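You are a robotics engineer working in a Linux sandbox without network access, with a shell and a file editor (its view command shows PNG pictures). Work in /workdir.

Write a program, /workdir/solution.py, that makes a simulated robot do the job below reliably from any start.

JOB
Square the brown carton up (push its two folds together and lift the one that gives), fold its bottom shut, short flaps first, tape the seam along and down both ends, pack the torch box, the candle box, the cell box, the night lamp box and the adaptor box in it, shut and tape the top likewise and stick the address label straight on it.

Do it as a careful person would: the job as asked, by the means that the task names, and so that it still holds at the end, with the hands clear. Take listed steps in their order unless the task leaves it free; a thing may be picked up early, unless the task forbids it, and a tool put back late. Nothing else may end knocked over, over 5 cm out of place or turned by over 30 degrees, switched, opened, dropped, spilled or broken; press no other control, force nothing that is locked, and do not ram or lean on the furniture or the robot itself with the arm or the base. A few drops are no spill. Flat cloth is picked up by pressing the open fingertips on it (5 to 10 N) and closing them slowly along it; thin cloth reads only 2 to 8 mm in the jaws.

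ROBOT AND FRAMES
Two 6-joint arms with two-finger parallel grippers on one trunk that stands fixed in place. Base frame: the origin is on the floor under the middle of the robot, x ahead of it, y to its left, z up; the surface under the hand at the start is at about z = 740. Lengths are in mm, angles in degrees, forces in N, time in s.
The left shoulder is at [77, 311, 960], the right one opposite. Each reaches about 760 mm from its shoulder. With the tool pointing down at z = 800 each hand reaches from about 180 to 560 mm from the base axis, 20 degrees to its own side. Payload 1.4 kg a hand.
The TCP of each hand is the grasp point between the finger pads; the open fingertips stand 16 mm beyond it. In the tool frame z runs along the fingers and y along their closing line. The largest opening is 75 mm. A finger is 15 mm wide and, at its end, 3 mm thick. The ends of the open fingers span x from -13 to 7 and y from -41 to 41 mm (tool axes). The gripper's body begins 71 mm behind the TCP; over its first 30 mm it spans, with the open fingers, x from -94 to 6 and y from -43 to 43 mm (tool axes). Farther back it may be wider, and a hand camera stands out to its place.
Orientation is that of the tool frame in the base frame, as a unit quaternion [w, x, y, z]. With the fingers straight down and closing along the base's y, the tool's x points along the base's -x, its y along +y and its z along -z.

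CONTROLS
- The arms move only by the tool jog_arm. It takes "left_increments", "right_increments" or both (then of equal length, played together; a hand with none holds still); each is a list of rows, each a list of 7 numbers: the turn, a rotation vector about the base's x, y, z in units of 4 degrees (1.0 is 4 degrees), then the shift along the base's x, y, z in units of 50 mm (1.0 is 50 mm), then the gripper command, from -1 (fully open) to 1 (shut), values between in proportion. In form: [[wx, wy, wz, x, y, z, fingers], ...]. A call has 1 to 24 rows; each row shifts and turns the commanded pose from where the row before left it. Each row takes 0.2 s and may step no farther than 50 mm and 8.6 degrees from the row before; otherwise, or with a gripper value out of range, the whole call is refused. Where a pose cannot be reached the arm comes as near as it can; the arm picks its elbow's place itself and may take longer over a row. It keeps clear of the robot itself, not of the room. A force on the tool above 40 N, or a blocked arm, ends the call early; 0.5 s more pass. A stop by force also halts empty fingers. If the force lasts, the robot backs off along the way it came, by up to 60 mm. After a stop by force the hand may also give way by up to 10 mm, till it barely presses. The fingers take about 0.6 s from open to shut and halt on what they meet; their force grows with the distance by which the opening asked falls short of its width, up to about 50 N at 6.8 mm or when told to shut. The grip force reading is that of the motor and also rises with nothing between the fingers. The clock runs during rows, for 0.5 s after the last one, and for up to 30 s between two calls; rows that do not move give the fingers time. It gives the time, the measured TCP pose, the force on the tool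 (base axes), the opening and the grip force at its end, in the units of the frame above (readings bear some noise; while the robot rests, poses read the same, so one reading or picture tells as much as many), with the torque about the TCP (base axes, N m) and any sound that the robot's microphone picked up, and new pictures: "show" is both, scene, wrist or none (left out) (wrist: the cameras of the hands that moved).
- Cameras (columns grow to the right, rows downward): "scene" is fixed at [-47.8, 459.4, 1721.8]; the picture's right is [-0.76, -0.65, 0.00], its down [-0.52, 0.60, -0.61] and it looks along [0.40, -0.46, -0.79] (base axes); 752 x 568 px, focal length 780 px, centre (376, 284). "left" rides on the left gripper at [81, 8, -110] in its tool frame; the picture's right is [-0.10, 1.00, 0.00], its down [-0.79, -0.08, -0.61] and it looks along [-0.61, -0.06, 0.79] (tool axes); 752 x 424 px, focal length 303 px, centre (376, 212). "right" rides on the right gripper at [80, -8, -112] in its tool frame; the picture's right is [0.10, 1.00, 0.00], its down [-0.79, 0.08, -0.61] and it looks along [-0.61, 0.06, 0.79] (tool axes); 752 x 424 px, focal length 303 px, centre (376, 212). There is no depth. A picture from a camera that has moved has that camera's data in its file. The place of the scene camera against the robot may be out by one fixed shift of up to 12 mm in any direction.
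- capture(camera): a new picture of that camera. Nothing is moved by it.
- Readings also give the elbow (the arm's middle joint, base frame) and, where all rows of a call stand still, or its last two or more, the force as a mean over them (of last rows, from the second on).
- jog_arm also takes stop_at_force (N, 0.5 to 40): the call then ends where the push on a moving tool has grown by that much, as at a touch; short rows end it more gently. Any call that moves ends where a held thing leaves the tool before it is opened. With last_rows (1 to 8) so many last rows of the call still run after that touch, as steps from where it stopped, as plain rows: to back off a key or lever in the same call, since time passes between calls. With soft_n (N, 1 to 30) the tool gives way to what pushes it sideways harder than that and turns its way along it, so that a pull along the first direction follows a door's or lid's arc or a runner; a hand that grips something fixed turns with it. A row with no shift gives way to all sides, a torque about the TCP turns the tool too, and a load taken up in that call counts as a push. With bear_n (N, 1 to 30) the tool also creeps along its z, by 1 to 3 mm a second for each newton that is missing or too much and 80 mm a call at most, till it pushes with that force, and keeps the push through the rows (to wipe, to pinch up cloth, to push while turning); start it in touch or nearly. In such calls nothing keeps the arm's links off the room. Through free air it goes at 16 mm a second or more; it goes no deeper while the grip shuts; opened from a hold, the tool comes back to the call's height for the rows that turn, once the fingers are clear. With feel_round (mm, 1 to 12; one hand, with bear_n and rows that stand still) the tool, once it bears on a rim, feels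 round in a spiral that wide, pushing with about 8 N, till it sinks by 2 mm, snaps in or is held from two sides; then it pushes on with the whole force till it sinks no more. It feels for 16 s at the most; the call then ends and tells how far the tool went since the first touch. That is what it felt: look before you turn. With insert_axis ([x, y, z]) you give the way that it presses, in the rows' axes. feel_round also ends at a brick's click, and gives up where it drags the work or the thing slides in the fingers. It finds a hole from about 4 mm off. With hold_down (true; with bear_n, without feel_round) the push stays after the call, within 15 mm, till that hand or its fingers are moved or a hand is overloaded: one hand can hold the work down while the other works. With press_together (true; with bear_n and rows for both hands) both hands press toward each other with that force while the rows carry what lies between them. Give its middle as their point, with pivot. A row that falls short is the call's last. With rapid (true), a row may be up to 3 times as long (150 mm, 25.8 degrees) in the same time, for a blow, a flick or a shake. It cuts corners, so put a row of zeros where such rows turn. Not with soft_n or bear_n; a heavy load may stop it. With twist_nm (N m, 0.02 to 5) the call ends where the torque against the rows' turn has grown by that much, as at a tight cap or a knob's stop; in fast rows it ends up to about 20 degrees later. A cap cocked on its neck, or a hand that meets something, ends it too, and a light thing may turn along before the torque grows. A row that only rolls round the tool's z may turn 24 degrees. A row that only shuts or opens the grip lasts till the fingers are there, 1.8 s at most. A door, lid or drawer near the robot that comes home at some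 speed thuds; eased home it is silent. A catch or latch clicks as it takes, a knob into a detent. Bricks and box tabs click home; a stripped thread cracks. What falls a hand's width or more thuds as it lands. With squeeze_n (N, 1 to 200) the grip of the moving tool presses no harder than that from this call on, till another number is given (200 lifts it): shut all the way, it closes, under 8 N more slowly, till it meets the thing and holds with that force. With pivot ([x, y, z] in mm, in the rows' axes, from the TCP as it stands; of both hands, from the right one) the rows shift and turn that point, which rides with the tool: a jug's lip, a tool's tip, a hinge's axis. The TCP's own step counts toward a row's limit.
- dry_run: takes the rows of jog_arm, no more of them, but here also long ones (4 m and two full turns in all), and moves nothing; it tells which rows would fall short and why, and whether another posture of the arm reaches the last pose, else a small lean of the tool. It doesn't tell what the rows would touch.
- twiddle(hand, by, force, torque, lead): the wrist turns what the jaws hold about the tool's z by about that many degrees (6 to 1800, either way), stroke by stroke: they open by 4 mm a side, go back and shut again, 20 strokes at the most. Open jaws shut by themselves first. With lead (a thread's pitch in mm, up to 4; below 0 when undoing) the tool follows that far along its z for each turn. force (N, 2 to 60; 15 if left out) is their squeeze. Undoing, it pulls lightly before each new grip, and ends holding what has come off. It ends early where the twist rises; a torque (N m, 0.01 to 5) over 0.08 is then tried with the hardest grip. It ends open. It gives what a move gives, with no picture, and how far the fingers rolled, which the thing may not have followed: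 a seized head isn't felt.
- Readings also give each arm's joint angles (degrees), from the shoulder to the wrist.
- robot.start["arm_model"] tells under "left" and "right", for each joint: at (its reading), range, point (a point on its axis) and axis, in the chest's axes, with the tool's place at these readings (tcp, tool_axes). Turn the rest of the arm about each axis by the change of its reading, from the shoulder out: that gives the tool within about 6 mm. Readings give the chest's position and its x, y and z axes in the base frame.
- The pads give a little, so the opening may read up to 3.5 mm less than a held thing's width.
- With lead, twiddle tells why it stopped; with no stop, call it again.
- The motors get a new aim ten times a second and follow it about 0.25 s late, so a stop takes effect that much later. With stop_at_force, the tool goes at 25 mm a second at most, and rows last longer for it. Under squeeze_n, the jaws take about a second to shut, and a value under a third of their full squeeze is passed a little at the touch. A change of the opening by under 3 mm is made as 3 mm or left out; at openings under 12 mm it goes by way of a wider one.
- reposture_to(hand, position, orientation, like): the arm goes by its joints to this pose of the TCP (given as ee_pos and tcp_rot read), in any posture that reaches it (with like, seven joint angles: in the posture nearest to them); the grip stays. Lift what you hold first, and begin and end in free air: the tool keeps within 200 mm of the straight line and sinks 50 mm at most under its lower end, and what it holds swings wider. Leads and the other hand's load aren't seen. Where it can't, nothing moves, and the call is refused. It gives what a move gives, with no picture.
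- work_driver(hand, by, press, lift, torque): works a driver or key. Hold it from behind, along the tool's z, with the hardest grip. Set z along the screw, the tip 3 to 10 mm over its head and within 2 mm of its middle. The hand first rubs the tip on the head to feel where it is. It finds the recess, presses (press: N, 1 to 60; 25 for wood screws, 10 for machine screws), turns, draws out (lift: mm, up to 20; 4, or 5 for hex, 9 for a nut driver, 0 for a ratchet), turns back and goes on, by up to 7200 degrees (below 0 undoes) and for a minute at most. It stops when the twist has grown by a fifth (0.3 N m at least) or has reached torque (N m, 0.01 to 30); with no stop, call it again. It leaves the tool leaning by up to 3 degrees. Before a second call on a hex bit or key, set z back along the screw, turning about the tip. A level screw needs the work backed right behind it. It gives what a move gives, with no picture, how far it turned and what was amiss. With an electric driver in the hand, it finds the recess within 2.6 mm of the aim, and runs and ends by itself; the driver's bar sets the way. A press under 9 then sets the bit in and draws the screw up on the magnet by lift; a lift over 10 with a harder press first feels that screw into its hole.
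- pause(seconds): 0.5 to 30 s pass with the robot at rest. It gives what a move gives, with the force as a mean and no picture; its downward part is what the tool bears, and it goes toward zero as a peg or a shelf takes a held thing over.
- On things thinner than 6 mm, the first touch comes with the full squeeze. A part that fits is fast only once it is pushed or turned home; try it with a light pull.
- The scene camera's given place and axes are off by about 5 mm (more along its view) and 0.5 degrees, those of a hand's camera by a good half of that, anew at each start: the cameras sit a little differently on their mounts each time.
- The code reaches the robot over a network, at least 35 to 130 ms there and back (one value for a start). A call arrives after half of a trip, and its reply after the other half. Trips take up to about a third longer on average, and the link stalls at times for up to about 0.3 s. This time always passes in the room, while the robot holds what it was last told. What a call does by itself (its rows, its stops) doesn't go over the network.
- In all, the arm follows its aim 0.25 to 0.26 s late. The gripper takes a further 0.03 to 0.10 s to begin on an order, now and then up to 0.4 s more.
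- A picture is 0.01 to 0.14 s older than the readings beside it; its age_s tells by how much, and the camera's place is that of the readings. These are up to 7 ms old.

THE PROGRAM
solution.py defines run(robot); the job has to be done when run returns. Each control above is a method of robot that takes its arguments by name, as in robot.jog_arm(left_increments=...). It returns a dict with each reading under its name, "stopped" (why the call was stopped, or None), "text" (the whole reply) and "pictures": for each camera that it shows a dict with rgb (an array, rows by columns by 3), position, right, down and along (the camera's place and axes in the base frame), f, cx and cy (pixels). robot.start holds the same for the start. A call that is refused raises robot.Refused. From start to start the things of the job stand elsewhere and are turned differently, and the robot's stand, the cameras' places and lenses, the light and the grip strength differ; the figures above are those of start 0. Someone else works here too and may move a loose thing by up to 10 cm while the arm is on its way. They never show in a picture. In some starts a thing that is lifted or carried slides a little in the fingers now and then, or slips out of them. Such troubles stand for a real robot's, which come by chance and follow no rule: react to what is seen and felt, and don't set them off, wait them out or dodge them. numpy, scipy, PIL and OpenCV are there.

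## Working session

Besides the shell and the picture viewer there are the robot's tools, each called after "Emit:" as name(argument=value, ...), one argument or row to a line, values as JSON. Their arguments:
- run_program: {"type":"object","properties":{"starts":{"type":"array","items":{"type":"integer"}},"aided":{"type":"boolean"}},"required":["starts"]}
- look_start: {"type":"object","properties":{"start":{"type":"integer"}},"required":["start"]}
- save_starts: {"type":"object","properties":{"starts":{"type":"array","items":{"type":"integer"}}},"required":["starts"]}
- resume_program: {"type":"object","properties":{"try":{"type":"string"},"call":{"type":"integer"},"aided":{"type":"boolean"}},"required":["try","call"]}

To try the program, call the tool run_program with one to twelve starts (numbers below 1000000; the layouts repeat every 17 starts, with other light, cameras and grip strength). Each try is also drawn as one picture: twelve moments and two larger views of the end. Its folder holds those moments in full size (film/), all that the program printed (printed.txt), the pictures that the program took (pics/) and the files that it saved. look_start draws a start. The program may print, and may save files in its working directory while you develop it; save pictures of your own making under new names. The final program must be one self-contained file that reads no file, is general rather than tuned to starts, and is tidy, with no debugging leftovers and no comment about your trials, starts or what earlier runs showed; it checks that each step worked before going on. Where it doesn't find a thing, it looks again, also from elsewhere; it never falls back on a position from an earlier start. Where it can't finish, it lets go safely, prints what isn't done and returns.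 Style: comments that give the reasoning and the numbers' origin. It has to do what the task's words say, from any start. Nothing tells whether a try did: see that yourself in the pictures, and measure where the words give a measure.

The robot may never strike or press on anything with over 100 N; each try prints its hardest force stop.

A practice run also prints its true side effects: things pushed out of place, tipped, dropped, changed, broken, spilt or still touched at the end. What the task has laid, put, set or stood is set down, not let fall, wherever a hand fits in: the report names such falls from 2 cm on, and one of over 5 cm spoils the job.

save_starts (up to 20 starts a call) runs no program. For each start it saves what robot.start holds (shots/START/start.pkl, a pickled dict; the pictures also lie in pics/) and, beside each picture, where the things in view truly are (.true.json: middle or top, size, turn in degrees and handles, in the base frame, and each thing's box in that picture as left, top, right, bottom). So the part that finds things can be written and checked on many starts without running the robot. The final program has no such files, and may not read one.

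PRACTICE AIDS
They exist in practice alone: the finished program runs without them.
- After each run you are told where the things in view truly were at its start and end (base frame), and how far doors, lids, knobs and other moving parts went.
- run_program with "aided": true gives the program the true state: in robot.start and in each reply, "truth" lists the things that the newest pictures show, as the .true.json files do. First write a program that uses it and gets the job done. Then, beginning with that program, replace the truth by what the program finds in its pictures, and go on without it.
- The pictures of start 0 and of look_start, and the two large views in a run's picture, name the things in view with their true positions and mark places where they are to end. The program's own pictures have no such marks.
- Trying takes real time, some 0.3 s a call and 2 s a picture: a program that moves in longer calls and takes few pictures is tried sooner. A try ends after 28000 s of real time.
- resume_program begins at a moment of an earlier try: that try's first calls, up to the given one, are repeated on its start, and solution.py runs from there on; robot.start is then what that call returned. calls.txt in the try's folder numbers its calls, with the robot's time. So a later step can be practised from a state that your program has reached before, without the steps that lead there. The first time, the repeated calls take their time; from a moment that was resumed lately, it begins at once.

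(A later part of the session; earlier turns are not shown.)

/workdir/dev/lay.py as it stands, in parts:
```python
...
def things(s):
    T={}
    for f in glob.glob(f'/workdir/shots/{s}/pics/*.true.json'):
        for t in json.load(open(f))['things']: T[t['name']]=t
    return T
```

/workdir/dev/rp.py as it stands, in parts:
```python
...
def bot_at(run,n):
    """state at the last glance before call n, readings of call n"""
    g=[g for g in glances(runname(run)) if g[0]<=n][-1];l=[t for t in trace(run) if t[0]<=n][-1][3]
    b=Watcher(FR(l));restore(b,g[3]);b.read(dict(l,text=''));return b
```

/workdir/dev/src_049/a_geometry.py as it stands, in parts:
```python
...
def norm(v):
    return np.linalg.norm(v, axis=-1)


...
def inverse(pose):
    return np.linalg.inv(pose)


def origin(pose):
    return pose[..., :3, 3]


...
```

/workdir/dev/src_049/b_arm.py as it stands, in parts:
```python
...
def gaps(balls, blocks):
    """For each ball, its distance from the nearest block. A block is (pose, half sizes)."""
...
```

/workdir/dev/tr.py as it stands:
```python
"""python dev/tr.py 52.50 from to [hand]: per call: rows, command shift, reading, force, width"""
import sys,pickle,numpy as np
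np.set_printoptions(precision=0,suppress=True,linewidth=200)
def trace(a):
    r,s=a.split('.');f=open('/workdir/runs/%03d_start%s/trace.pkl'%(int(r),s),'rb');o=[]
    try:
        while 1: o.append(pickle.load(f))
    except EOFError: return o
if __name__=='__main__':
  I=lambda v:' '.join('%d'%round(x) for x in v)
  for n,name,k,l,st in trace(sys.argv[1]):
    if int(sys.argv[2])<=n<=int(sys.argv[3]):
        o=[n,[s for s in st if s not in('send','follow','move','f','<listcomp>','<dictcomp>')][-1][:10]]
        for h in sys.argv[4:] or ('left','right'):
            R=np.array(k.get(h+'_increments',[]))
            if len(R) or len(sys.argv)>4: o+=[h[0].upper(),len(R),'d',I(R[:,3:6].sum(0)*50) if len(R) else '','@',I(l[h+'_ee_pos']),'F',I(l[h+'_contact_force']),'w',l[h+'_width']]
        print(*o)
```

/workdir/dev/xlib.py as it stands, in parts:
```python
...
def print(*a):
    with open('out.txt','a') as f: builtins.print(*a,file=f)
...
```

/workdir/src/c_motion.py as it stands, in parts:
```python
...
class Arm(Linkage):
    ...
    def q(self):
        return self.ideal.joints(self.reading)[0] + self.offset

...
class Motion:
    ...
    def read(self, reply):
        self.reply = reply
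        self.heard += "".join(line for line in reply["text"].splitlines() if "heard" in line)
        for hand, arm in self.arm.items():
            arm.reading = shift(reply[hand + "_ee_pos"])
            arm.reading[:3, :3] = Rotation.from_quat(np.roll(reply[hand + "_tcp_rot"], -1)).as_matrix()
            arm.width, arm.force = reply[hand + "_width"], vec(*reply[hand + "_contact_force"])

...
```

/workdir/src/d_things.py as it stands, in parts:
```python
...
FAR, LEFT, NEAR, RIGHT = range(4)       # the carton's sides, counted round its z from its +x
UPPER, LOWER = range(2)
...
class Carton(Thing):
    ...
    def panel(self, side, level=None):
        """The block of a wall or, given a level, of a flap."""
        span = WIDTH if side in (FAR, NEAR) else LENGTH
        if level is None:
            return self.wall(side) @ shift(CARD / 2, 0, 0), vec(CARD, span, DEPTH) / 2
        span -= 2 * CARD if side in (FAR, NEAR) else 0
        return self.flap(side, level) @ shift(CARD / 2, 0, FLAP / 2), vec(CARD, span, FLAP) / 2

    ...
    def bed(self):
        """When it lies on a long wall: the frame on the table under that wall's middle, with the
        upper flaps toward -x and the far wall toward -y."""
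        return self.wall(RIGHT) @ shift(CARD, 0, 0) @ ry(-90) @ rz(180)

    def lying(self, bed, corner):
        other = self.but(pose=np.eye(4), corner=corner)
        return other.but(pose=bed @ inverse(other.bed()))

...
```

```bash
cd /workdir && ls runs/052_start35/pics | awk -F_ '{print $1}' | uniq | tr '\n' ' ' | cut -c1-900; echo; grep -h -A4 "meet 5" runs/052_start{36,41,50}/out.txt | cut -c1-120; grep -h -A4 "  pin " runs/049_start*/out.txt runs/04[5-8]_start*/out.txt | grep -E "^ +36 |^ +25 " | cut -c1-100; grep -h -B0 -A1 -E "^ +36 \[" runs/04[4-9]_start*/out.txt | cut -c1-120; sed -n 1,58p src/d_things.py
```

```text
000 007 010 012 014 017 019 022 024 027 031 033 036 038 041 043 046 048 050 053 057 058 059 063 064 080 081 098 099 112 113 114 122 123 124 128 129 154 155 156 168 169 170 182 183 184 187 188 202 203 217 218 219 228 239 245 246 247 250 251 274 275 276 279 280 294 295 301 308 309 310 313 314 334 335 336 339 340 341 350 360 366 367 368 379 380 381 384 385 386 396 404 411 412 413 416 417 418 426 436 442 443 444 447 448 449 456 466 472 473 474 477 478 479 487 497 501 508 509 510 521 522 523 526 527 528 538 546 551 

   meet 5 [-2.2 -4.8  0. ] [-3.4 -7.5  6.1]
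   13 [ 6. -8. -1.] 42.7 [ 0. -6. -5.]
   25 [ 6. -5. -1.] 42.7 [ 2. -5. -4.]
   36 [ 1.  1. -0.] 42.7 [ 2. -4. -3.]
   #119 [428, -5, 742] yaw -87.0 tilt 1 bbf=2 lw=35 rw=35
--
   meet 5 [ 0.4 -6.1  4.4] [ 2.2 -7.8  4.6]
   13 [  6. -10.  -6.] 42.0 [ 1. -6. -1.]
   25 [ 10. -10. -10.] 42.0 [ 2. -6. -1.]
   36 [ 12. -11. -12.] 42.0 [ 4. -8.  1.]
   #107 [463, -150, 742] yaw -88.0 tilt 0 lw=27 rw=27
--
   meet 5 [-1.6 -7.   2.4] [-2.7 -4.5  3.2]
   13 [  5. -11.  -4.] 41.8 [ 0. -6. -0.]
   25 [  6. -10.  -5.] 41.8 [-1. -4. -1.]
   36 [ 3. -1. -4.] 41.8 [ 5. -7. -2.]
   #73 [510, -115, 742] yaw -90.0 tilt 0 lw=34 rw=34
   25 [  3.  -5. -10.] 42.9
   36 [ 17.  -4. -19.] 43.7
   25 [ 3. -5. -7.] 42.6
   36 [ 14.  -3. -22.] 43.3
   25 [ 9. -6. -2.] 41.8
   36 [ 6. -2.  1.] 42.0
   25 [ 12. -13.  -8.] 42.1
   36 [ 11.  -8. -11.] 42.1
   25 [ 6. -9. -6.] 42.0
   36 [ 4. -2. -4.] 42.0
   25 [  9.7 -11.5  -9.9] [-124.4   22.1    2.6]
   25 [  7.4 -13.8  -6.2] [-123.1   22.6    4.1]
   25 [11.5 -6.6 -3.3] [-123.4   24.4    3.3]
   36 [ 17.  -4. -19.] 43.7
   #120 [432, 86, 772] yaw -109.0 tilt 13 bbf=3 lbf=2 lw=16 rbf=-2 rw=16
--
   36 [ 14.  -3. -22.] 43.3
   #210 [446, 89, 752] yaw -114.0 tilt 4 bbf=4 lw=22 rbf=-2 rw=22
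--
   36 [ 6. -2.  1.] 42.0
   #133 [416, 34, 742] yaw -92.0 tilt 0 bbf=2 lw=35 rw=35
--
   36 [ 11.  -8. -11.] 42.1
   #120 [430, -149, 742] yaw -89.0 tilt 0 lw=30 rw=30
--
   36 [-0.  2.  3.] 41.9
   49 [ 1. -0.  2.] 41.3
--
   36 [ 4. -2. -4.] 42.0
   #71 [510, -115, 742] yaw -90.0 tilt 0 lw=34 rw=34
--
   36 [-3.  4.  3.] 41.3
   49 [-1.  2.  2.] 40.8
# ---------------------------------------------------------------------------------------------
# The things of the job, each made of blocks. Their sizes are those of the real things.
# ---------------------------------------------------------------------------------------------

TABLE, TABLE_SIZE = 740.0, vec(700, 930, 1)
LENGTH, WIDTH, DEPTH, FLAP, CARD = 220.0, 150.0, 102.0, 75.0, 3.5   # from crease to crease
FAR, LEFT, NEAR, RIGHT = range(4)       # the carton's sides, counted round its z from its +x
UPPER, LOWER = range(2)
BOXES = {"torch box": (125, 38, 38), "candle box": (130, 46, 30), "cell box": (68, 48, 24),
         "night lamp box": (75, 50, 40), "adaptor box": (66, 50, 40)}
BOX_COLOURS = dict(zip(BOXES, ("black", "white", "orange", "blue", "green")))
LABEL, LABEL_LEVEL = vec(114, 76, 0.3), TABLE + 75
BOARD_LEAN, BOARD_LEVEL = 30.0, TABLE + 133

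# The tape gun lies on its side. Its origin is the middle of the handle; x runs toward the roller.
GUN_LEVEL = TABLE + 29
HANDLE = vec(128, 19.5, 31)
ROLL, ROLL_RADIUS, HUB_RADIUS = vec(129.3, 26.3, 0), 54.0, 37.0
ROLLER, ROLLER_RADIUS = vec(234.2, -33.2, 0), 12.0
GUN_WEIGHT, GUN_BALANCE = 4.0, vec(135, 15, 0)


def block(middle, size):
    return shift(middle), vec(*size) / 2


# The robot's own deck, mast and arm mounts, which it refuses to touch.
BODY = [block((0, 0, 832), (330, 900, 66)), block((0, 0, 1300), (80, 80, 900)),
        block((60, 300, 930), (100, 100, 120)), block((60, -300, 930), (100, 100, 120))]


class Thing:
    """A rigid thing, made of the blocks `parts`. In a picture it is found by its `marks` and
    measured by the outline of its `skin`, both lists of (colour, block), and by its `rims`, which
    are circles (middle, radius)."""

    hand = None

    def __init__(self, pose, parts, skin=(), marks=(), rims=()):
        self.pose, self.parts, self.skin, self.marks, self.rims = pose, parts, skin, marks, rims

    def blocks(self):
        return [(self.pose @ pose, half) for pose, half in self.parts]

    def looks(self):
        return [(colour, (self.pose @ pose, half)) for colour, (pose, half) in self.skin]

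    def but(self, **changes):
        other = copy.deepcopy(self)
        vars(other).update(changes)
        return other

    def away_from(self, other):
        """How far it lies from another copy of itself, at the corner that differs most."""
        return norm(corners(self.blocks()) - corners(other.blocks())).max()

    def tumbled(self):
        """The other ways in which it could lie here after a mishap."""
```

```bash
cd /workdir && cat dev/pic.py | head -40; python dev/tr.py 52.35 393 404 | cut -c1-200
```

```text
"""python dev/pic.py cols scale [@l,t,r,b] RUN:n,n,n ...  -> /tmp/m.png  (RUN like 41.12)"""
import sys,cv2,numpy as np,pickle,glob,os
exec(open('/workdir/dev/data.py').read().split('def rgb')[0])
cols,k=int(sys.argv[1]),float(sys.argv[2]);ims=[];crop=None
if os.path.exists('/tmp/m.png'): os.remove('/tmp/m.png')
for a in sys.argv[3:]:
    if a[0]=='@': crop=[int(v) for v in a[1:].split(',')] if a[1:] else None;continue
    r,ns=a.split(':');S=shots('%03d_start%s'%(int(r.split('.')[0]),r.split('.')[1]))
    for n in ns.split(','):
        s=min(S,key=lambda s:abs(s['n']-int(n)));im=cv2.imread(s['file'])
        if crop: im=im[crop[1]:crop[3],crop[0]:crop[2]]
        im=np.uint8(255*(cv2.resize(im,None,fx=k,fy=k,interpolation=cv2.INTER_AREA if k<1 else cv2.INTER_CUBIC)/255.)**.8);cv2.putText(im,'%s #%d'%(r,s['n']),(3,14),0,.5,(0,255,255));ims.append(im)
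h,w=(max(i.shape[j] for i in ims) for j in (0,1));ims=[np.pad(i,((0,h-i.shape[0]),(0,w-i.shape[1]),(0,0))) for i in ims]
while len(ims)%cols: ims.append(ims[0]*0)
cv2.imwrite('/tmp/m.png',np.vstack([np.hstack(ims[i:i+cols]) for i in range(0,len(ims),cols)]))
394 crack_open L 2 d -16 -2 -4 @ 324 202 758 F -2 0 18 w 0.0
395 fingers R 1 d 0 0 0 @ 371 -79 815 F 0 -1 1 w 41.7
396 meet_fold R 3 d -2 4 -39 @ 371 -76 776 F 0 -1 2 w 41.7
397 meet_fold R 2 d 1 0 -11 @ 369 -76 772 F -5 -6 10 w 41.5
398 meet_fold R 3 d 7 19 11 @ 372 -64 774 F -2 -4 6 w 41.9
399 meet_fold R 2 d 1 8 2 @ 373 -63 774 F -3 -8 6 w 41.9
400 raise_fold R 5 d 10 17 36 @ 375 -57 784 F 0 -6 -3 w 42.1
401 raise_fold R 4 d -1 11 30 @ 379 -50 811 F 1 -6 -4 w 42.3
402 raise_fold R 3 d -2 15 23 @ 381 -46 821 F 3 -8 -8 w 42.4
404 wait
```

```bash
cd /workdir && python dev/pic.py 2 1.6 @150,130,550,430 52.35:209,327,403,433
```

```text
(no output)
```

View /tmp/m.png

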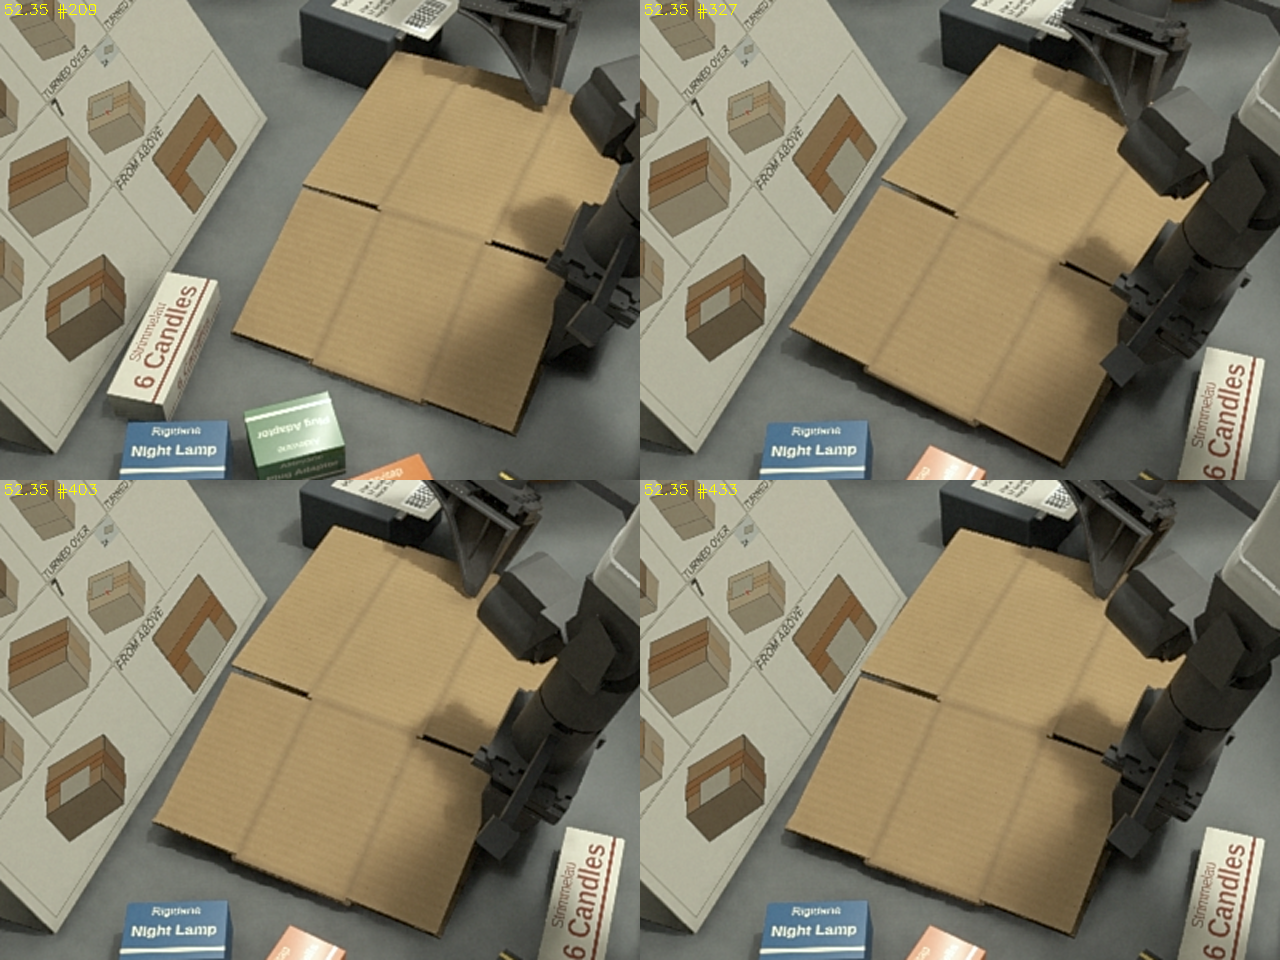

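```bash
cd /workdir; cat dev/rp.py; sed -n 1,126p src/b_arm.py
```

```text
"""helpers: bot_at('52.41',step) -> bot with that step's state; goto(bot,run,n) sets readings of call n"""
import sys;_A=sys.argv;sys.argv=['x'];__name__='x';exec(open('/workdir/dev/gl.py').read());exec(open('/workdir/dev/tr.py').read());sys.argv=_A
np.set_printoptions(precision=1,suppress=True,linewidth=200)
def bot_at(run,n):
    """state at the last glance before call n, readings of call n"""
    g=[g for g in glances(runname(run)) if g[0]<=n][-1];l=[t for t in trace(run) if t[0]<=n][-1][3]
    b=Watcher(FR(l));restore(b,g[3]);b.read(dict(l,text=''));return b
# ---------------------------------------------------------------------------------------------
# The arms. Link lengths and ranges are those of robot.start["arm_model"]; its third joint never
# moves and is left out. The elbow stops at about 20 degrees, short of its listed range.
# ---------------------------------------------------------------------------------------------

HANDS = ("left", "right")
OTHER = {"left": "right", "right": "left"}
MIRROR = {"left": -1.0, "right": 1.0}
ARM_BASE = {"left": vec(60, 300, 960), "right": vec(60, -300, 960)}
JOINT_LOW = vec(-148, -88, 20, -88, 2, -118)
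JOINT_HIGH = vec(173, 118, 165, 88, 178, 118)
FLANGE = ry(90) @ shift(44, 0, 166.3)       # from the wrist's centre to the TCP
STIFFNESS = vec(80, 80, 80, 10, 10, 10)     # N m per radian: reported force over the joints' lag
DOWN = ry(180)                              # fingers down, camera on the robot's side
TIP = 16.0                                  # the fingertips lie this far beyond the TCP
FULL_OPENING = 75.0


def _row(start, end, count):
    return np.linspace(start, end, count)


# Balls (x, y, z, radius) that fill the hand, measured in pictures of one hand taken by the other.
# A finger is a wedge, straight on the camera's side; its y counts from its inner face.
FINGER = np.vstack([_row((7 - r, y, z, r), (back, y, z, r), count) for z, y, r, back, count in (
    (13.5, 1, 2.5, -5, 3), (7, 1.5, 3, -10, 3), (0, 2, 3.5, -15, 4), (-8, 3, 4, -21, 4),
    (-18, 4.5, 5.5, -29, 4), (-30, 6.5, 7, -40, 4), (-44, 9, 9.5, -62, 5), (-60, 11, 12, -81, 5))])
PALM = np.vstack(
    [_row((x, -33, -79, 11), (x, 33, -79, 11), 4) for x in (-84, -44, -4)]      # finger rails
    + [_row((-44, 0, -105, 31), (-44, 0, -166, 31), 3), [(-78, 0, -95, 17)],    # motors
       _row((-6, 0, -122, 8), (64, 0, -120, 8), 6), [(86, 0, -117, 21)]])       # stalk and camera
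ARM = ((1, _row((0, 0, 90, 35), (0, 0, 264, 45), 4)),                           # (link, its balls)
       (2, _row((40, 0, 50, 36), (245, 0, 60, 36), 6)),
       (3, np.array([(76, 0, 58, 38), (33, 0, 28, 36)], float)))


def hand_balls(opening):
    finger = FINGER + [0, opening / 2, 0, 0]
    return np.vstack([finger, finger * [1, -1, 1, 1], PALM])


def move_balls(pose, balls):
    centres = place_all(pose, balls[:, :3])
    return np.concatenate([centres, np.broadcast_to(balls[:, 3:], centres.shape[:-1] + (1,))], -1)


def gaps(balls, blocks):
    """For each ball, its distance from the nearest block. A block is (pose, half sizes)."""
    centres, nearest = balls[..., :3].astype(np.float32), np.float32(500)
    for pose, half in blocks:
        pose = pose.astype(np.float32)
        d = np.abs((centres - origin(pose)[..., None, :]) @ pose[..., :3, :3]) - np.float32(half)
        x, y, z = np.moveaxis(d, -1, 0)
        outside = np.sqrt(np.maximum(x, 0) ** 2 + np.maximum(y, 0) ** 2 + np.maximum(z, 0) ** 2)
        nearest = np.minimum(nearest, outside + np.minimum(np.maximum(np.maximum(x, y), z), 0))
    return nearest - balls[..., 3]


def gap_between(a, b):
    """The distance between two sets of balls."""
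    a, b = a.astype(np.float32), b.astype(np.float32)
    pa, pb = a[..., :3], b[..., :3]
    square = ((pa**2).sum(-1)[..., :, None] + (pb**2).sum(-1)[..., None, :]
              - 2 * pa @ np.swapaxes(pb, -1, -2))
    return (np.sqrt(np.abs(square)) - a[..., :, None, 3] - b[..., None, :, 3]).min((-1, -2))


class Linkage:
    """The geometry of one arm."""

    least_bend = 0.0

    def __init__(self, hand, error=np.zeros(6)):
        self.mirror, self.base = MIRROR[hand], shift(ARM_BASE[hand]) @ twist(error)

    def links(self, q):
        """The frame after each of the six joints."""
        q, s = np.moveaxis(np.asarray(q, float), -1, 0), self.mirror
        frames = [self.base @ rz(s * q[0])]
        for step in (shift(20, 0, 0) @ ry(q[1]), shift(0, 0, 264) @ ry(q[2] - 90),
                     shift(245, 0, 60) @ ry(q[3]), shift(74, 0, 0) @ rz(s * (90 - q[4])), rx(s * q[5])):
            frames.append(frames[-1] @ step)
        return frames

    def tool_pose(self, q):
        return self.links(q)[-1] @ FLANGE

    def joints(self, tool):
        """Joint angles for a tool pose, and the degrees left to the nearest limit (< 0: no reach)."""
        s, wrist = self.mirror, inverse(self.base) @ tool @ inverse(FLANGE)
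        x, y, z = np.moveaxis(origin(wrist), -1, 0)
        azimuth = atan2(y, x)
        m = rz(-azimuth) @ wrist
        yaw = np.degrees(np.arcsin(np.clip(m[..., 1, 0], -1, 1)))
        pitch = wrap(atan2(-m[..., 2, 0], m[..., 0, 0]) - 60) + 60
        roll = atan2(-m[..., 1, 2], m[..., 1, 1])
        out, up = np.hypot(x, y) - 20 - 74 * cos(pitch), z + 74 * sin(pitch)
        upper, fore, span = 264.0, np.hypot(245, 60), np.hypot(out, up)
        bend = np.degrees(np.arccos(np.clip((span**2 - upper**2 - fore**2) / (2 * upper * fore), -1, 1)))
        lacking = np.maximum(0, self.least_bend - bend)
        bend = bend + lacking
        shoulder = atan2(out, up) - atan2(fore * sin(bend), upper + fore * cos(bend))
        elbow = bend + atan2(60, 245)
        q = vec(s * azimuth, shoulder, elbow, pitch + 90 - shoulder - elbow, 90 - s * yaw, s * roll)
        return q, self.spare(q) - lacking - np.maximum(0, span - upper - fore) / 3

    def spare(self, q):
        return np.minimum(q - JOINT_LOW, JOINT_HIGH - q).min(-1)

    def give(self, q, force, at):
        """How far the command has to lead the joints for the tool point `at` to push with `force`."""
        s, frames = self.mirror, self.links(q)
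        point = place(frames[-1] @ FLANGE, at)
        axes = ((2, s), (1, 1), (1, 1), (1, 1), (2, -s), (0, s))
        torque = [sign * (np.cross(f[..., :3, axis], point - origin(f)) * force).sum(-1) / 1000
                  for f, (axis, sign) in zip(frames, axes)]
        return np.degrees(vec(*torque) / STIFFNESS)

    def balls(self, q, opening, load=None):
        """The balls of fingers, palm, arm and whatever it carries, in this order."""
        frames = self.links(q)
        tool = frames[-1] @ FLANGE
        parts = [move_balls(tool, hand_balls(opening))] + [move_balls(frames[i], b) for i, b in ARM]
        return np.concatenate(parts + ([] if load is None else [move_balls(tool, load)]), -2)
```

```bash
cd /workdir && cat dev/tr.py; cat > /tmp/a.py <<'E'
exec(open('/workdir/dev/rp.py').read())
import glob,re
for d in sorted(glob.glob('runs/04[4-9]_start*')+glob.glob('runs/05*_start*')):
    run='%d.%s'%(int(d[5:8]),d.split('start')[1])
    try: T=trace(run)
    except Exception as e: continue
    txt=open(d+'/out.txt').read()
    for m in re.finditer(r'\n +36 (\[[^\]]*\]) [^\n]*\n +#(\d+) ([^\n]*)',txt):
        n=int(m.group(2))
        try:b=bot_at(run,n)
        except Exception as e: print(run,e);continue
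        c=b.things['carton'];bed=c.bed();L=inverse(bed)@b.arm['left'].pose
        z=L[:3,2];lean=np.degrees(np.arctan2(z[0],-z[2]));
        balls=b.balls('left')
        g=[gaps(balls[6:],[c.lying(bed,a).panel(s,UPPER) for s in (LEFT,NEAR)]).min() for a in (18,25,36)]
        i=gaps(balls[6:],[c.lying(bed,25).panel(s,UPPER) for s in (LEFT,)]);
        print(run,n,'lean %.1f'%lean,origin(L),np.round(g,1),i.argmin()+6,i.min().round(1),b.arm['left'].q.round(),b.arm['left'].offset.round(1),m.group(3)[14:])
E
python /tmp/a.py
```

```text
"""python dev/tr.py 52.50 from to [hand]: per call: rows, command shift, reading, force, width"""
import sys,pickle,numpy as np
np.set_printoptions(precision=0,suppress=True,linewidth=200)
def trace(a):
    r,s=a.split('.');f=open('/workdir/runs/%03d_start%s/trace.pkl'%(int(r),s),'rb');o=[]
    try:
        while 1: o.append(pickle.load(f))
    except EOFError: return o
if __name__=='__main__':
  I=lambda v:' '.join('%d'%round(x) for x in v)
  for n,name,k,l,st in trace(sys.argv[1]):
    if int(sys.argv[2])<=n<=int(sys.argv[3]):
        o=[n,[s for s in st if s not in('send','follow','move','f','<listcomp>','<dictcomp>')][-1][:10]]
        for h in sys.argv[4:] or ('left','right'):
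            R=np.array(k.get(h+'_increments',[]))
            if len(R) or len(sys.argv)>4: o+=[h[0].upper(),len(R),'d',I(R[:,3:6].sum(0)*50) if len(R) else '','@',I(l[h+'_ee_pos']),'F',I(l[h+'_contact_force']),'w',l[h+'_width']]
        print(*o)
52.35 209 lean 17.5 [-129.1   31.7   19.8] [ -2.6  -4.  -11.1] 31 -4.0 [ 48.  21. 146.   4. 106. -50.] [-0.8  0.5  0.6 -1.6 -2.4  1.1] ] yaw -97.0 tilt 0 bbf=2 fbf=-2 lbf=3 lw=18 rw=18
52.35 327 lean 18.3 [-125.4   12.4   19.8] [-2.2 -4.2 -2.9] 25 -4.2 [ 31.  19. 149.  -5.  96. -74.] [-0.8  0.5  0.6 -1.6 -2.4  1.1] ] yaw -101.0 tilt 5 bbf=6 fbf=-3 lw=18 rbf=-5 rw=18
52.35 403 lean 17.7 [-128.9   17.    20.1] [ 2.6 -1.4 -1. ] 25 -1.4 [ 33.  20. 146.  -2.  97. -66.] [-0.8  0.5  0.6 -1.6 -2.4  1.1] ] yaw -97.0 tilt 4 bbf=4 lbf=2 lw=19 rbf=-3 rw=19
52.35 433 lean 17.6 [-126.5   16.6   20.6] [ 0.2 -4.1 -0.2] 26 -4.1 [ 32.  21. 144.  -1.  97. -66.] [-0.8  0.5  0.6 -1.6 -2.4  1.1] ] yaw -96.0 tilt 3 bbf=6 fbf=-2 lbf=3 lw=20 rbf=-4 rw=20
52.35 464 lean 17.6 [-127.5   18.    19.9] [ 1.1 -2.9 -0.8] 26 -2.9 [ 31.  22. 143.  -1.  96. -66.] [-0.8  0.5  0.6 -1.6 -2.4  1.1] ] yaw -94.0 tilt 3 bbf=6 fbf=-2 lbf=2 lw=20 rbf=-4 rw=20
52.36 119 lean 17.8 [-127.6   22.2   17. ] [ 1.3 -2.2 -2.1] 26 -2.2 [ 61.  39. 110.  21. 104. -30.] [ 0.4  0.8 -0.2 -0.1  1.5 -0.9]  yaw -87.0 tilt 1 bbf=2 lw=35 rw=35
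52.41 107 lean 17.4 [-126.7   24.3   21. ] [ 0.2 -3.4 -0.9] 26 -3.4 [ 64.  70.  48.  52. 104. -27.] [-0.1 -0.3 -0.2 -1.5  0.5 -1.4] 2] yaw -88.0 tilt 0 lw=27 rw=27
52.50 73 lean 17.7 [-126.8   24.8   19.7] [ 0.7 -3.1  0.1] 26 -3.1 [ 56.  68.  52.  48. 103. -36.] [-0.9  0.4 -0.4 -5.2 -3.9 -1.5] 2] yaw -90.0 tilt 0 lw=34 rw=34
```

```bash
cd /workdir && python dev/tr.py 52.35 262 269 left | cut -c1-200; python dev/tr.py 52.35 365 369 right; cat src/j_pack.py; python dev/pic.py 2 0.9 52.35:262,263
```

```text
264 settle L 4 d 8 -5 -50 @ 363 355 779 F -1 0 18 w 75.0
265 settle L 2 d -1 -4 -17 @ 363 354 778 F -1 2 34 w 75.0
266 settle L 1 d -2 -3 -15 @ 350 354 780 F 0 0 4 w 74.8
267 anchor L 0 d  @ 350 354 781 F 1 0 0 w 75.0
268 anchor L 0 d  @ 350 354 781 F 1 0 0 w 75.0
365 fingers R 1 d 0 0 0 @ 369 -78 814 F 1 -1 1 w 42.1
366 meet_fold R 3 d 0 2 -39 @ 370 -77 776 F 0 -1 1 w 42.1
367 meet_fold R 2 d 0 2 -10 @ 369 -77 772 F -5 -6 12 w 42.0
368 meet_fold R 3 d 6 19 11 @ 372 -72 774 F 1 0 -1 w 42.1
369 anchor R 0 d  @ 372 -72 774 F 2 0 0 w 42.1
# ---------------------------------------------------------------------------------------------
# Packing. The boxes go in two lanes toward the far end, which leaves the near flap room to be
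# creased. A slot is a box's place along and across the carton and the height of what it lies on.
# ---------------------------------------------------------------------------------------------

SLOTS = dict(zip(BOXES, ((38, -35, 0), (37, 32, 0), (-4, 31, 30), (55, -31, 38), (70, 31, 30))))
FLOOR = 8.5 - DEPTH / 2 - 1.5   # two layers of flaps, from the carton's middle
RELEASE = 8.0                   # there is room for the fingers to open by this much
GENTLY = 12.0                   # newtons; enough for a box, and too little to dent it


def box_grip(box, along, lean, tilt=0, askew=0):
    """The hand on a box, in the box's frame. The fingertips go 20 mm down its sides at most."""
    height = box.size[2]
    level = np.maximum(height - 20, 7 + span(box) / 2 * np.abs(sin(tilt)))
    return shift(along, 0, level - height / 2) @ rz(askew) @ rx(tilt) @ ry(-lean) @ DOWN @ raised(-TIP)


def span(box):
    """How wide the hand opens for a box."""
    return min(box.size[1] + 22, FULL_OPENING)


def faced(box, hand, turn=0):
    """The same box, described with its x turned by 0 or 90 degrees and pointing away from the arm."""
    pose = box.pose @ rz(turn)
    turn += 180 * (pose[:2, 0] @ (origin(pose) - ARM_BASE[hand])[:2] < 0)
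    return box.reframed(rz(turn))


def at_and_over(tool):
    """The pose of a grip, and the one from which it is approached."""
    return tool, raised(25) @ tool @ raised(-25)


def pick_box(bot, hand, name, grip):
    arm = bot.arm[hand]
    bot.hover(hand, name, lambda box: at_and_over(box.pose @ grip)[1], span(bot.things[name]))
    box = bot.things[name]
    tool = box.pose @ grip
    bot.settle({hand: tool})
    width = bot.fingers(hand, 0, GENTLY, rows=7)
    log("  width", width)  # DEBUG
    if abs(width - box.size[1]) > 6:
        raise Trouble("the %s was missed" % name)
    box.pose = tool @ shift(0, origin(inverse(tool) @ arm.pose)[1], 0) @ inverse(grip)
    bot.take(hand, name)
    bot.move({hand: at_and_over(tool)[1]}, learn=0.7)


def put_box(bot, hand, pose, opening):
    tool = pose @ inverse(bot.arm[hand].held.pose)
    bot.settle({hand: raised(12) @ tool}, 2.5)
    bot.move({hand: raised(-3) @ tool}, speed=30)
    if origin(bot.arm[hand].pose - tool)[2] > 12:
        raise Trouble("the %s does not go down" % bot.arm[hand].holds)
    bot.release(hand, opening)


def move_box(bot, name, room, lean=40):
    """Move a box away from the balls of `room`, to where the left hand can take it with this lean."""
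    others, lying = bot.blocks(name), bot.things[name]

    def spots(rows):
        return shift(rows[..., 4], rows[..., 5], origin(lying.pose)[2]) @ rz(rows[..., 6])

    def risk(hand, turn, rows):
        box = faced(lying, hand, turn)
        grip, spot = box_grip(box, *rows.T[:4]), spots(rows) @ rz(turn)
        balls = move_balls(spot, fill(box.parts, 30))
        total = nearness(gaps(balls, others).min(-1), 10) + nearness(bot.table_margin(balls[..., :3]), 8)
        total = total + nearness(gap_between(balls, room), 8) + 0.2 * nearness(rows[:, 5], 150)
        total = total + 0.1 * (((rows[:, :4] / (30, 100, 10, 10)) ** 2).sum(-1) + abs(turn) / 45)
        for tool in at_and_over(box.pose @ grip) + at_and_over(spot @ grip):
            total = total + 0.7 * bot.risk({hand: tool}, span(box), others, alone=True)
        for tool in at_and_over(spots(rows) @ box_grip(box, 0, lean)):
            total = total + 0.5 * (bot.risk({"left": tool}, span(lying), others, alone=True, margin=6)
                                   + nearness(gap_between(move_balls(tool, PALM), room), 10))
        return total

    tilt = lying.size[2] / 2    # degrees; tilted further, the upper finger would miss the box
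    bounds = (-10, 0, -tilt, -12, 230, -150, -100), (10, 60, tilt, 12, 680, 480, 60)
    options = [(hand, turn) for hand in HANDS for turn in (0, 90, -90)
               if faced(lying, hand, turn).size[1] < FULL_OPENING - 6]
    hand, turn = min(options, key=lambda option: least(partial(risk, *option), *bounds, 400, 6)[0])
    row = choose(partial(risk, hand, turn), *bounds, "reach the " + name, 600, 12)
    log("  by", hand, turn)  # DEBUG
    box = bot.things[name] = faced(lying, hand, turn)
    grip, spot = box_grip(box, *row[:4]), spots(row) @ rz(turn)
    bot.rest(OTHER[hand])
    pick_box(bot, hand, name, grip)
    bot.travel(hand, at_and_over(spot @ grip)[1], 180)
    put_box(bot, hand, spot, span(box))
    bot.move({hand: at_and_over(spot @ grip)[1]}, speed=150)
    bot.things[name] = box.but(pose=spot).reframed(rz(-turn))
    bot.rest("right")


def way_in(carton, box, row, share):
    """The box on its way into its slot (share 0) from above the flaps (1). The row gives its tilt
    toward the middle, then how far ahead and how pitched it is at three points of the way."""
    along, across, level = SLOTS[box.name]
    weights = [np.interp(share, (0, 0.25, 0.5, 1), point) for point in np.eye(4)[1:]]
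    middle = vec(along + row[..., 1:4] @ weights, across * (1 - share),
                 FLOOR + level + box.size[2] / 2 + (200 - level) * share)
    return levelled(carton.pose) @ shift(middle) @ rx(row[..., 0] * np.sign(across)) @ ry(-row[..., 4:] @ weights)


def way_in_risk(bot, box, grip, rows):
    """From palm to camera the hand is nearly as long as the carton. Brushing a wall does no harm,
    but nothing may come down on the rim."""
    carton, opening = bot.things["carton"], box.size[1] + RELEASE
    rim = [(pose @ raised(half[2]), half * (1, 1, 0)) for pose, half in (carton.panel(side, UPPER) for side in range(4))]
    total, steps = 0.03 * ((rows / (8, 40, 40, 40, 25, 25, 25)) ** 2).sum(-1), []
    for share in np.linspace(0, 1, 13):
        at = way_in(carton, box, rows, share)
        balls = np.concatenate([move_balls(at @ grip, sparse(hand_balls(opening))),
                                move_balls(at, vec(*corners(box.parts).T, 0))], -2)
        steps.append(nearness(gaps(balls, rim).min(-1) - 4, 6) + 0.5 * nearness(gaps(balls, carton.blocks()[1::3]).min(-1), 3)
                     + 0.5 * nearness(gaps(balls, carton.blocks()[::3]).min(-1), 3))
        if share in (0, 0.5, 1):
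            total = total + bot.risk({"left": at @ grip}, opening, bot.blocks("carton", box.name))
    return total + np.max(steps, 0) + np.mean(steps, 0)


def pack_box(name, bot, attempt):
    back_to_work(bot, attempt)
    bot.rest("right")
    left, low, high = bot.arm["left"], (0, -20, -30, -40, -20, -25, -25), (12, 20, 30, 40, 20, 25, 25)

    def packing(rows):
        return 0.15 * (rows[:, 0] / 30) ** 2 + way_in_risk(bot, box, box_grip(box, *rows.T[:2]), rows[:, 2:])

    def picking_too(rows):
        return packing(rows) + sum(bot.risk({"left": tool}, span(box), bot.blocks(name))
                                   for tool in at_and_over(box.pose @ box_grip(box, *rows.T[:2])))

    box = bot.things[name] = faced(bot.look(name, ["left"]), "left")
    bounds = (-20, -15) + low, (12 + box.size[0] / 6, 42) + high
    value, row = least(packing, *bounds)
    if least(picking_too, *bounds)[0] > value + 0.5:
        move_box(bot, name, fill(bot.things["carton"].blocks(), 110), row[1])
        box = bot.things[name]
    pick_box(bot, "left", name, box_grip(box, *choose(picking_too, *bounds, "pack the " + name)[:2]))
    held = left.held

    def tools(row, *shares):
        return [way_in(bot.things["carton"], box, row, share) @ inverse(held.pose) for share in shares]

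    bot.travel("left", tools(np.zeros(7), 1)[0], 180)
    bot.check_hold("left", CAMERA_ERRORS, 10)
    if not bot.glance("carton", CAMERA_ERRORS, carton_freedom(1, 3, 0)):
        bot.look("carton", ["right"], carton_freedom(1, 10, 0))
        bot.rest("right")
    row = choose(partial(way_in_risk, bot, box, inverse(held.pose)), low, high, "pack the " + name)
    bot.move({"left": tools(row, 1)}, learn=0.8)
    try:
        bot.move({"left": tools(row, 0.85, 0.7)}, learn=0.6)
        bot.move({"left": tools(row, 0.5, 0.25)})
        put_box(bot, "left", way_in(bot.things["carton"], box, row, 0), box.size[1] + RELEASE)
    except Trouble:
        if left.width > 8:
            raise
        bot.release("left", box.size[1] + RELEASE)      # it has slipped out, into the carton
    finally:    # on any other way out, the hand would catch on the carton
        bot.relax("left")
        way_out = [tool for tool in tools(row, 0.25, 0.5, 0.75) if origin(tool - left.pose)[2] > 0]
        bot.move({"left": way_out + tools(row, 1)}, speed=100)
    del bot.things[name]
    peek(bot, "left"); log("  slot", *[(n[:3], place(inverse(bot.robot.G @ bot.things["carton"].pose), t["centre"]).round(), t["tilt"]) for n, t in bot.robot.T.items() if n == name])  # DEBUG
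```

View /tmp/m.png

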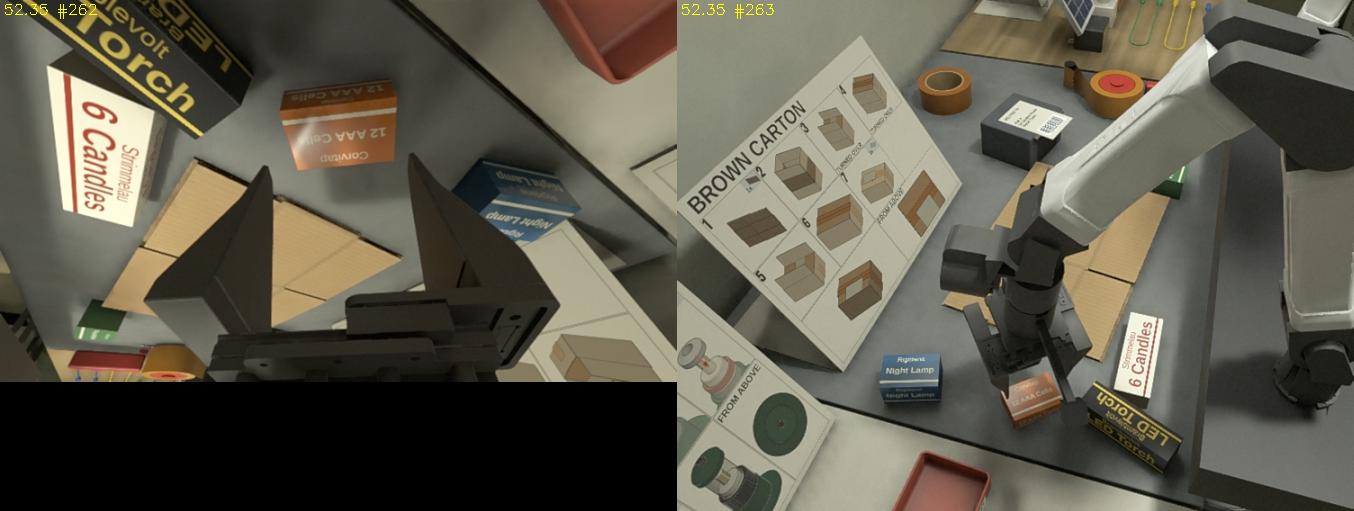

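```bash
cd /workdir
cat > /tmp/a.py <<'E'
exec(open('/workdir/dev/tr.py').read().split('if __name__')[0])
import glob,os
out=[]
for d in sorted(glob.glob('runs/05*_start*')+glob.glob('runs/049_start*')):
    if not os.path.exists(d+'/trace.pkl'): continue
    run='%d.%s'%(int(d[5:8]),d.split('start')[1])
    for n,name,k,l,st in trace(run):
        if 'settle' in st:
            for h in ('left','right'):
                if h+'_increments' in k: out.append((round(float(np.linalg.norm(l[h+'_contact_force']))),run,n,st[st.index('settle')-1]))
print(len(out),sorted(out)[::-1][:25])
E
python /tmp/a.py; grep -n "settle" src/*.py | cut -c1-170; sed -n 62,72p runs/052_start41/out.txt | cut -c1-150;  sed -n 205,222p runs/052_start41/out.txt | cut -c1-170
```

```text
281 [(34, '52.35', 265, 'pick_box'), (18, '52.35', 264, 'pick_box'), (11, '52.41', 677, 'pick_box'), (10, '52.36', 485, 'pick_box'), (10, '52.36', 447, 'put_box'), (9, '52.41', 489, 'pick_box'), (9, '52.41', 82, 'pin_ledge'), (9, '52.36', 530, 'meet_flaps'), (9, '52.36', 484, 'pick_box'), (9, '52.36', 184, 'meet_flaps'), (9, '52.36', 88, 'put_box'), (8, '52.41', 678, 'pick_box'), (8, '52.41', 649, 'pick_box'), (8, '52.41', 573, 'pick_box'), (8, '52.41', 558, 'pick_box'), (8, '52.41', 533, 'put_box'), (8, '52.41', 263, 'meet_flaps'), (8, '52.41', 234, 'meet_flaps'), (8, '52.41', 233, 'meet_flaps'), (8, '52.41', 121, 'push_open'), (8, '52.36', 214, 'meet_flaps'), (8, '52.35', 251, 'pick_box'), (7, '52.41', 676, 'pick_box'), (7, '52.41', 589, 'put_box'), (7, '52.41', 420, 'put_box')]
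src/c_motion.py:153:    def settle(self, poses, within=1.5, speed=80.0):
src/h_carton.py:153:    bot.settle({"left": pin(bed, row, -12, 8)[0]}, 2.5)
src/h_carton.py:157:        bot.settle({"left": pin(bed, row, edge - 8, table + height)[0]}, 1.0)
src/h_carton.py:236:    bot.settle({"left": chock(bed, row, start, 0, 6)[0]}, 2)
src/h_carton.py:307:    bot.settle({hand: carton.pose @ pinch(side, row, 0, row[4])}, 3)
src/h_carton.py:357:    bot.settle({hand: pose for hand, (pose,) in poses((0, 0, 10)).items()}, 2.5)
src/h_carton.py:488:    bot.settle({p.hand: p.touch(p.angle, 2)[0] for p in pushers}, 2.5)
src/i_tape.py:69:    bot.settle({"right": tool})
src/i_tape.py:82:    bot.settle({"right": raised(12) @ tool})
src/i_tape.py:204:        bot.settle({"left": hold(58)[0]}, 2.5)
src/j_pack.py:41:    bot.settle({hand: tool})
src/j_pack.py:53:    bot.settle({hand: raised(12) @ tool}, 2.5)
src/k_label.py:42:    bot.settle({"right": bot.things["feeder"].pose @ shift(-28, 0, 0) @ grip})
src/k_label.py:43:    bot.settle({"right": tool})
src/k_label.py:51:    bot.settle({"right": top @ shift(15, 0, 75) @ grip})
  view left 0.88 [-179.3  249.7  306.9] [ 38.  13.  89.  58. 109. -10.]
  view right 1.00 [-202.6 -248.2  342.2] [ 18.  -7. 107.  59. 107. -31.]
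   see #149 carton 0.96 [468. -73. 779.] -89.5 c 28.2 [0. 0. 0. 0.] err [-0.  2. -0.] | [460, -10, 742] yaw -90.0 tilt 0 lw=28 rw=28
  plan square up [ -1.3 -13.    0.   11.8  20. ] risk 3.62
     why | | finger:2 | | finger:2 | | finger:-2 palm:-2 |
   see #154 carton 0.94 [468. -74. 779.] -89.3 c 27.6 [0. 2. 0. 1.] err [-0.  2.  1.] | [460, -10, 742] yaw -90.0 tilt 0 lw=28 rw=28
   meet 18 [ 1.1 -5.2  1.7] [ 0.5 -0.9  1.5]
   meet 0 [-4.  19.3  6. ] [ 0.3 -0.1  2.2]
   40 [-12.  22.  17.] 41.3 [ 1.  0. -1.]
!! TROUBLE the carton does not stay square
   #166 [461, -7, 742] yaw -90.0 tilt 0 lw=18 rw=18
  plan reach the torch box [  -1.7   27.5    0.1   -0.1  370.3 -144.1  -36.1] risk 0.58
     why risk150:-144 | | | | | |
  by left 0
   see #396 torch box 0.89 [353. 168. 759.] 35.1 err [-3.  1.  0.] 0.4 tilt 0
  width 37.2
  plan reach the night lamp box [ -8.2  22.3  -0.6   1.2 627.6 175.9 -11.3] risk 0.31
  by left 0
   see #407 night lamp box 0.90 [455. 178. 760.] -93.8 err [-5. -1.  0.] -0.4 tilt 0
   see #410 night lamp box 0.94 [456. 179. 760.] -92.8 err [-3.  1.  0.] 0.5 tilt 0
  width 49.1
!! TROUBLE the night lamp box does not go down
   #423 [441, -112, 853] yaw 53.0 tilt 88 bbf=90 fbf=90 lbf=90 lw=88 rbf=91 rw=88
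  view left 1.00 [-195.1  224.8  352.9] [ 57.  -3.  88.  51. 131. -55.]
  view right 1.00 [-187.1 -230.5  317.9] [ 30. -12.  92.  58. 108. -42.]
   see #436 carton 0.95 [495. -48. 852.] -129.3 c 91.3 [-1. -1.  3.  0.] err [ 1.  1. -2.] | [441, -112, 853] yaw 53.0 tilt 88 bbf=90 fbf=90 lbf=90 lw=88 rbf=91 rw=88
  plan stand the carton [419.3  26.9 -28.8] risk 0.55
     why risk10:10 | | | | | | | |
  plan carry the carton [ 1.6 39.9  0.3 14.   2.2] risk 0.01
```

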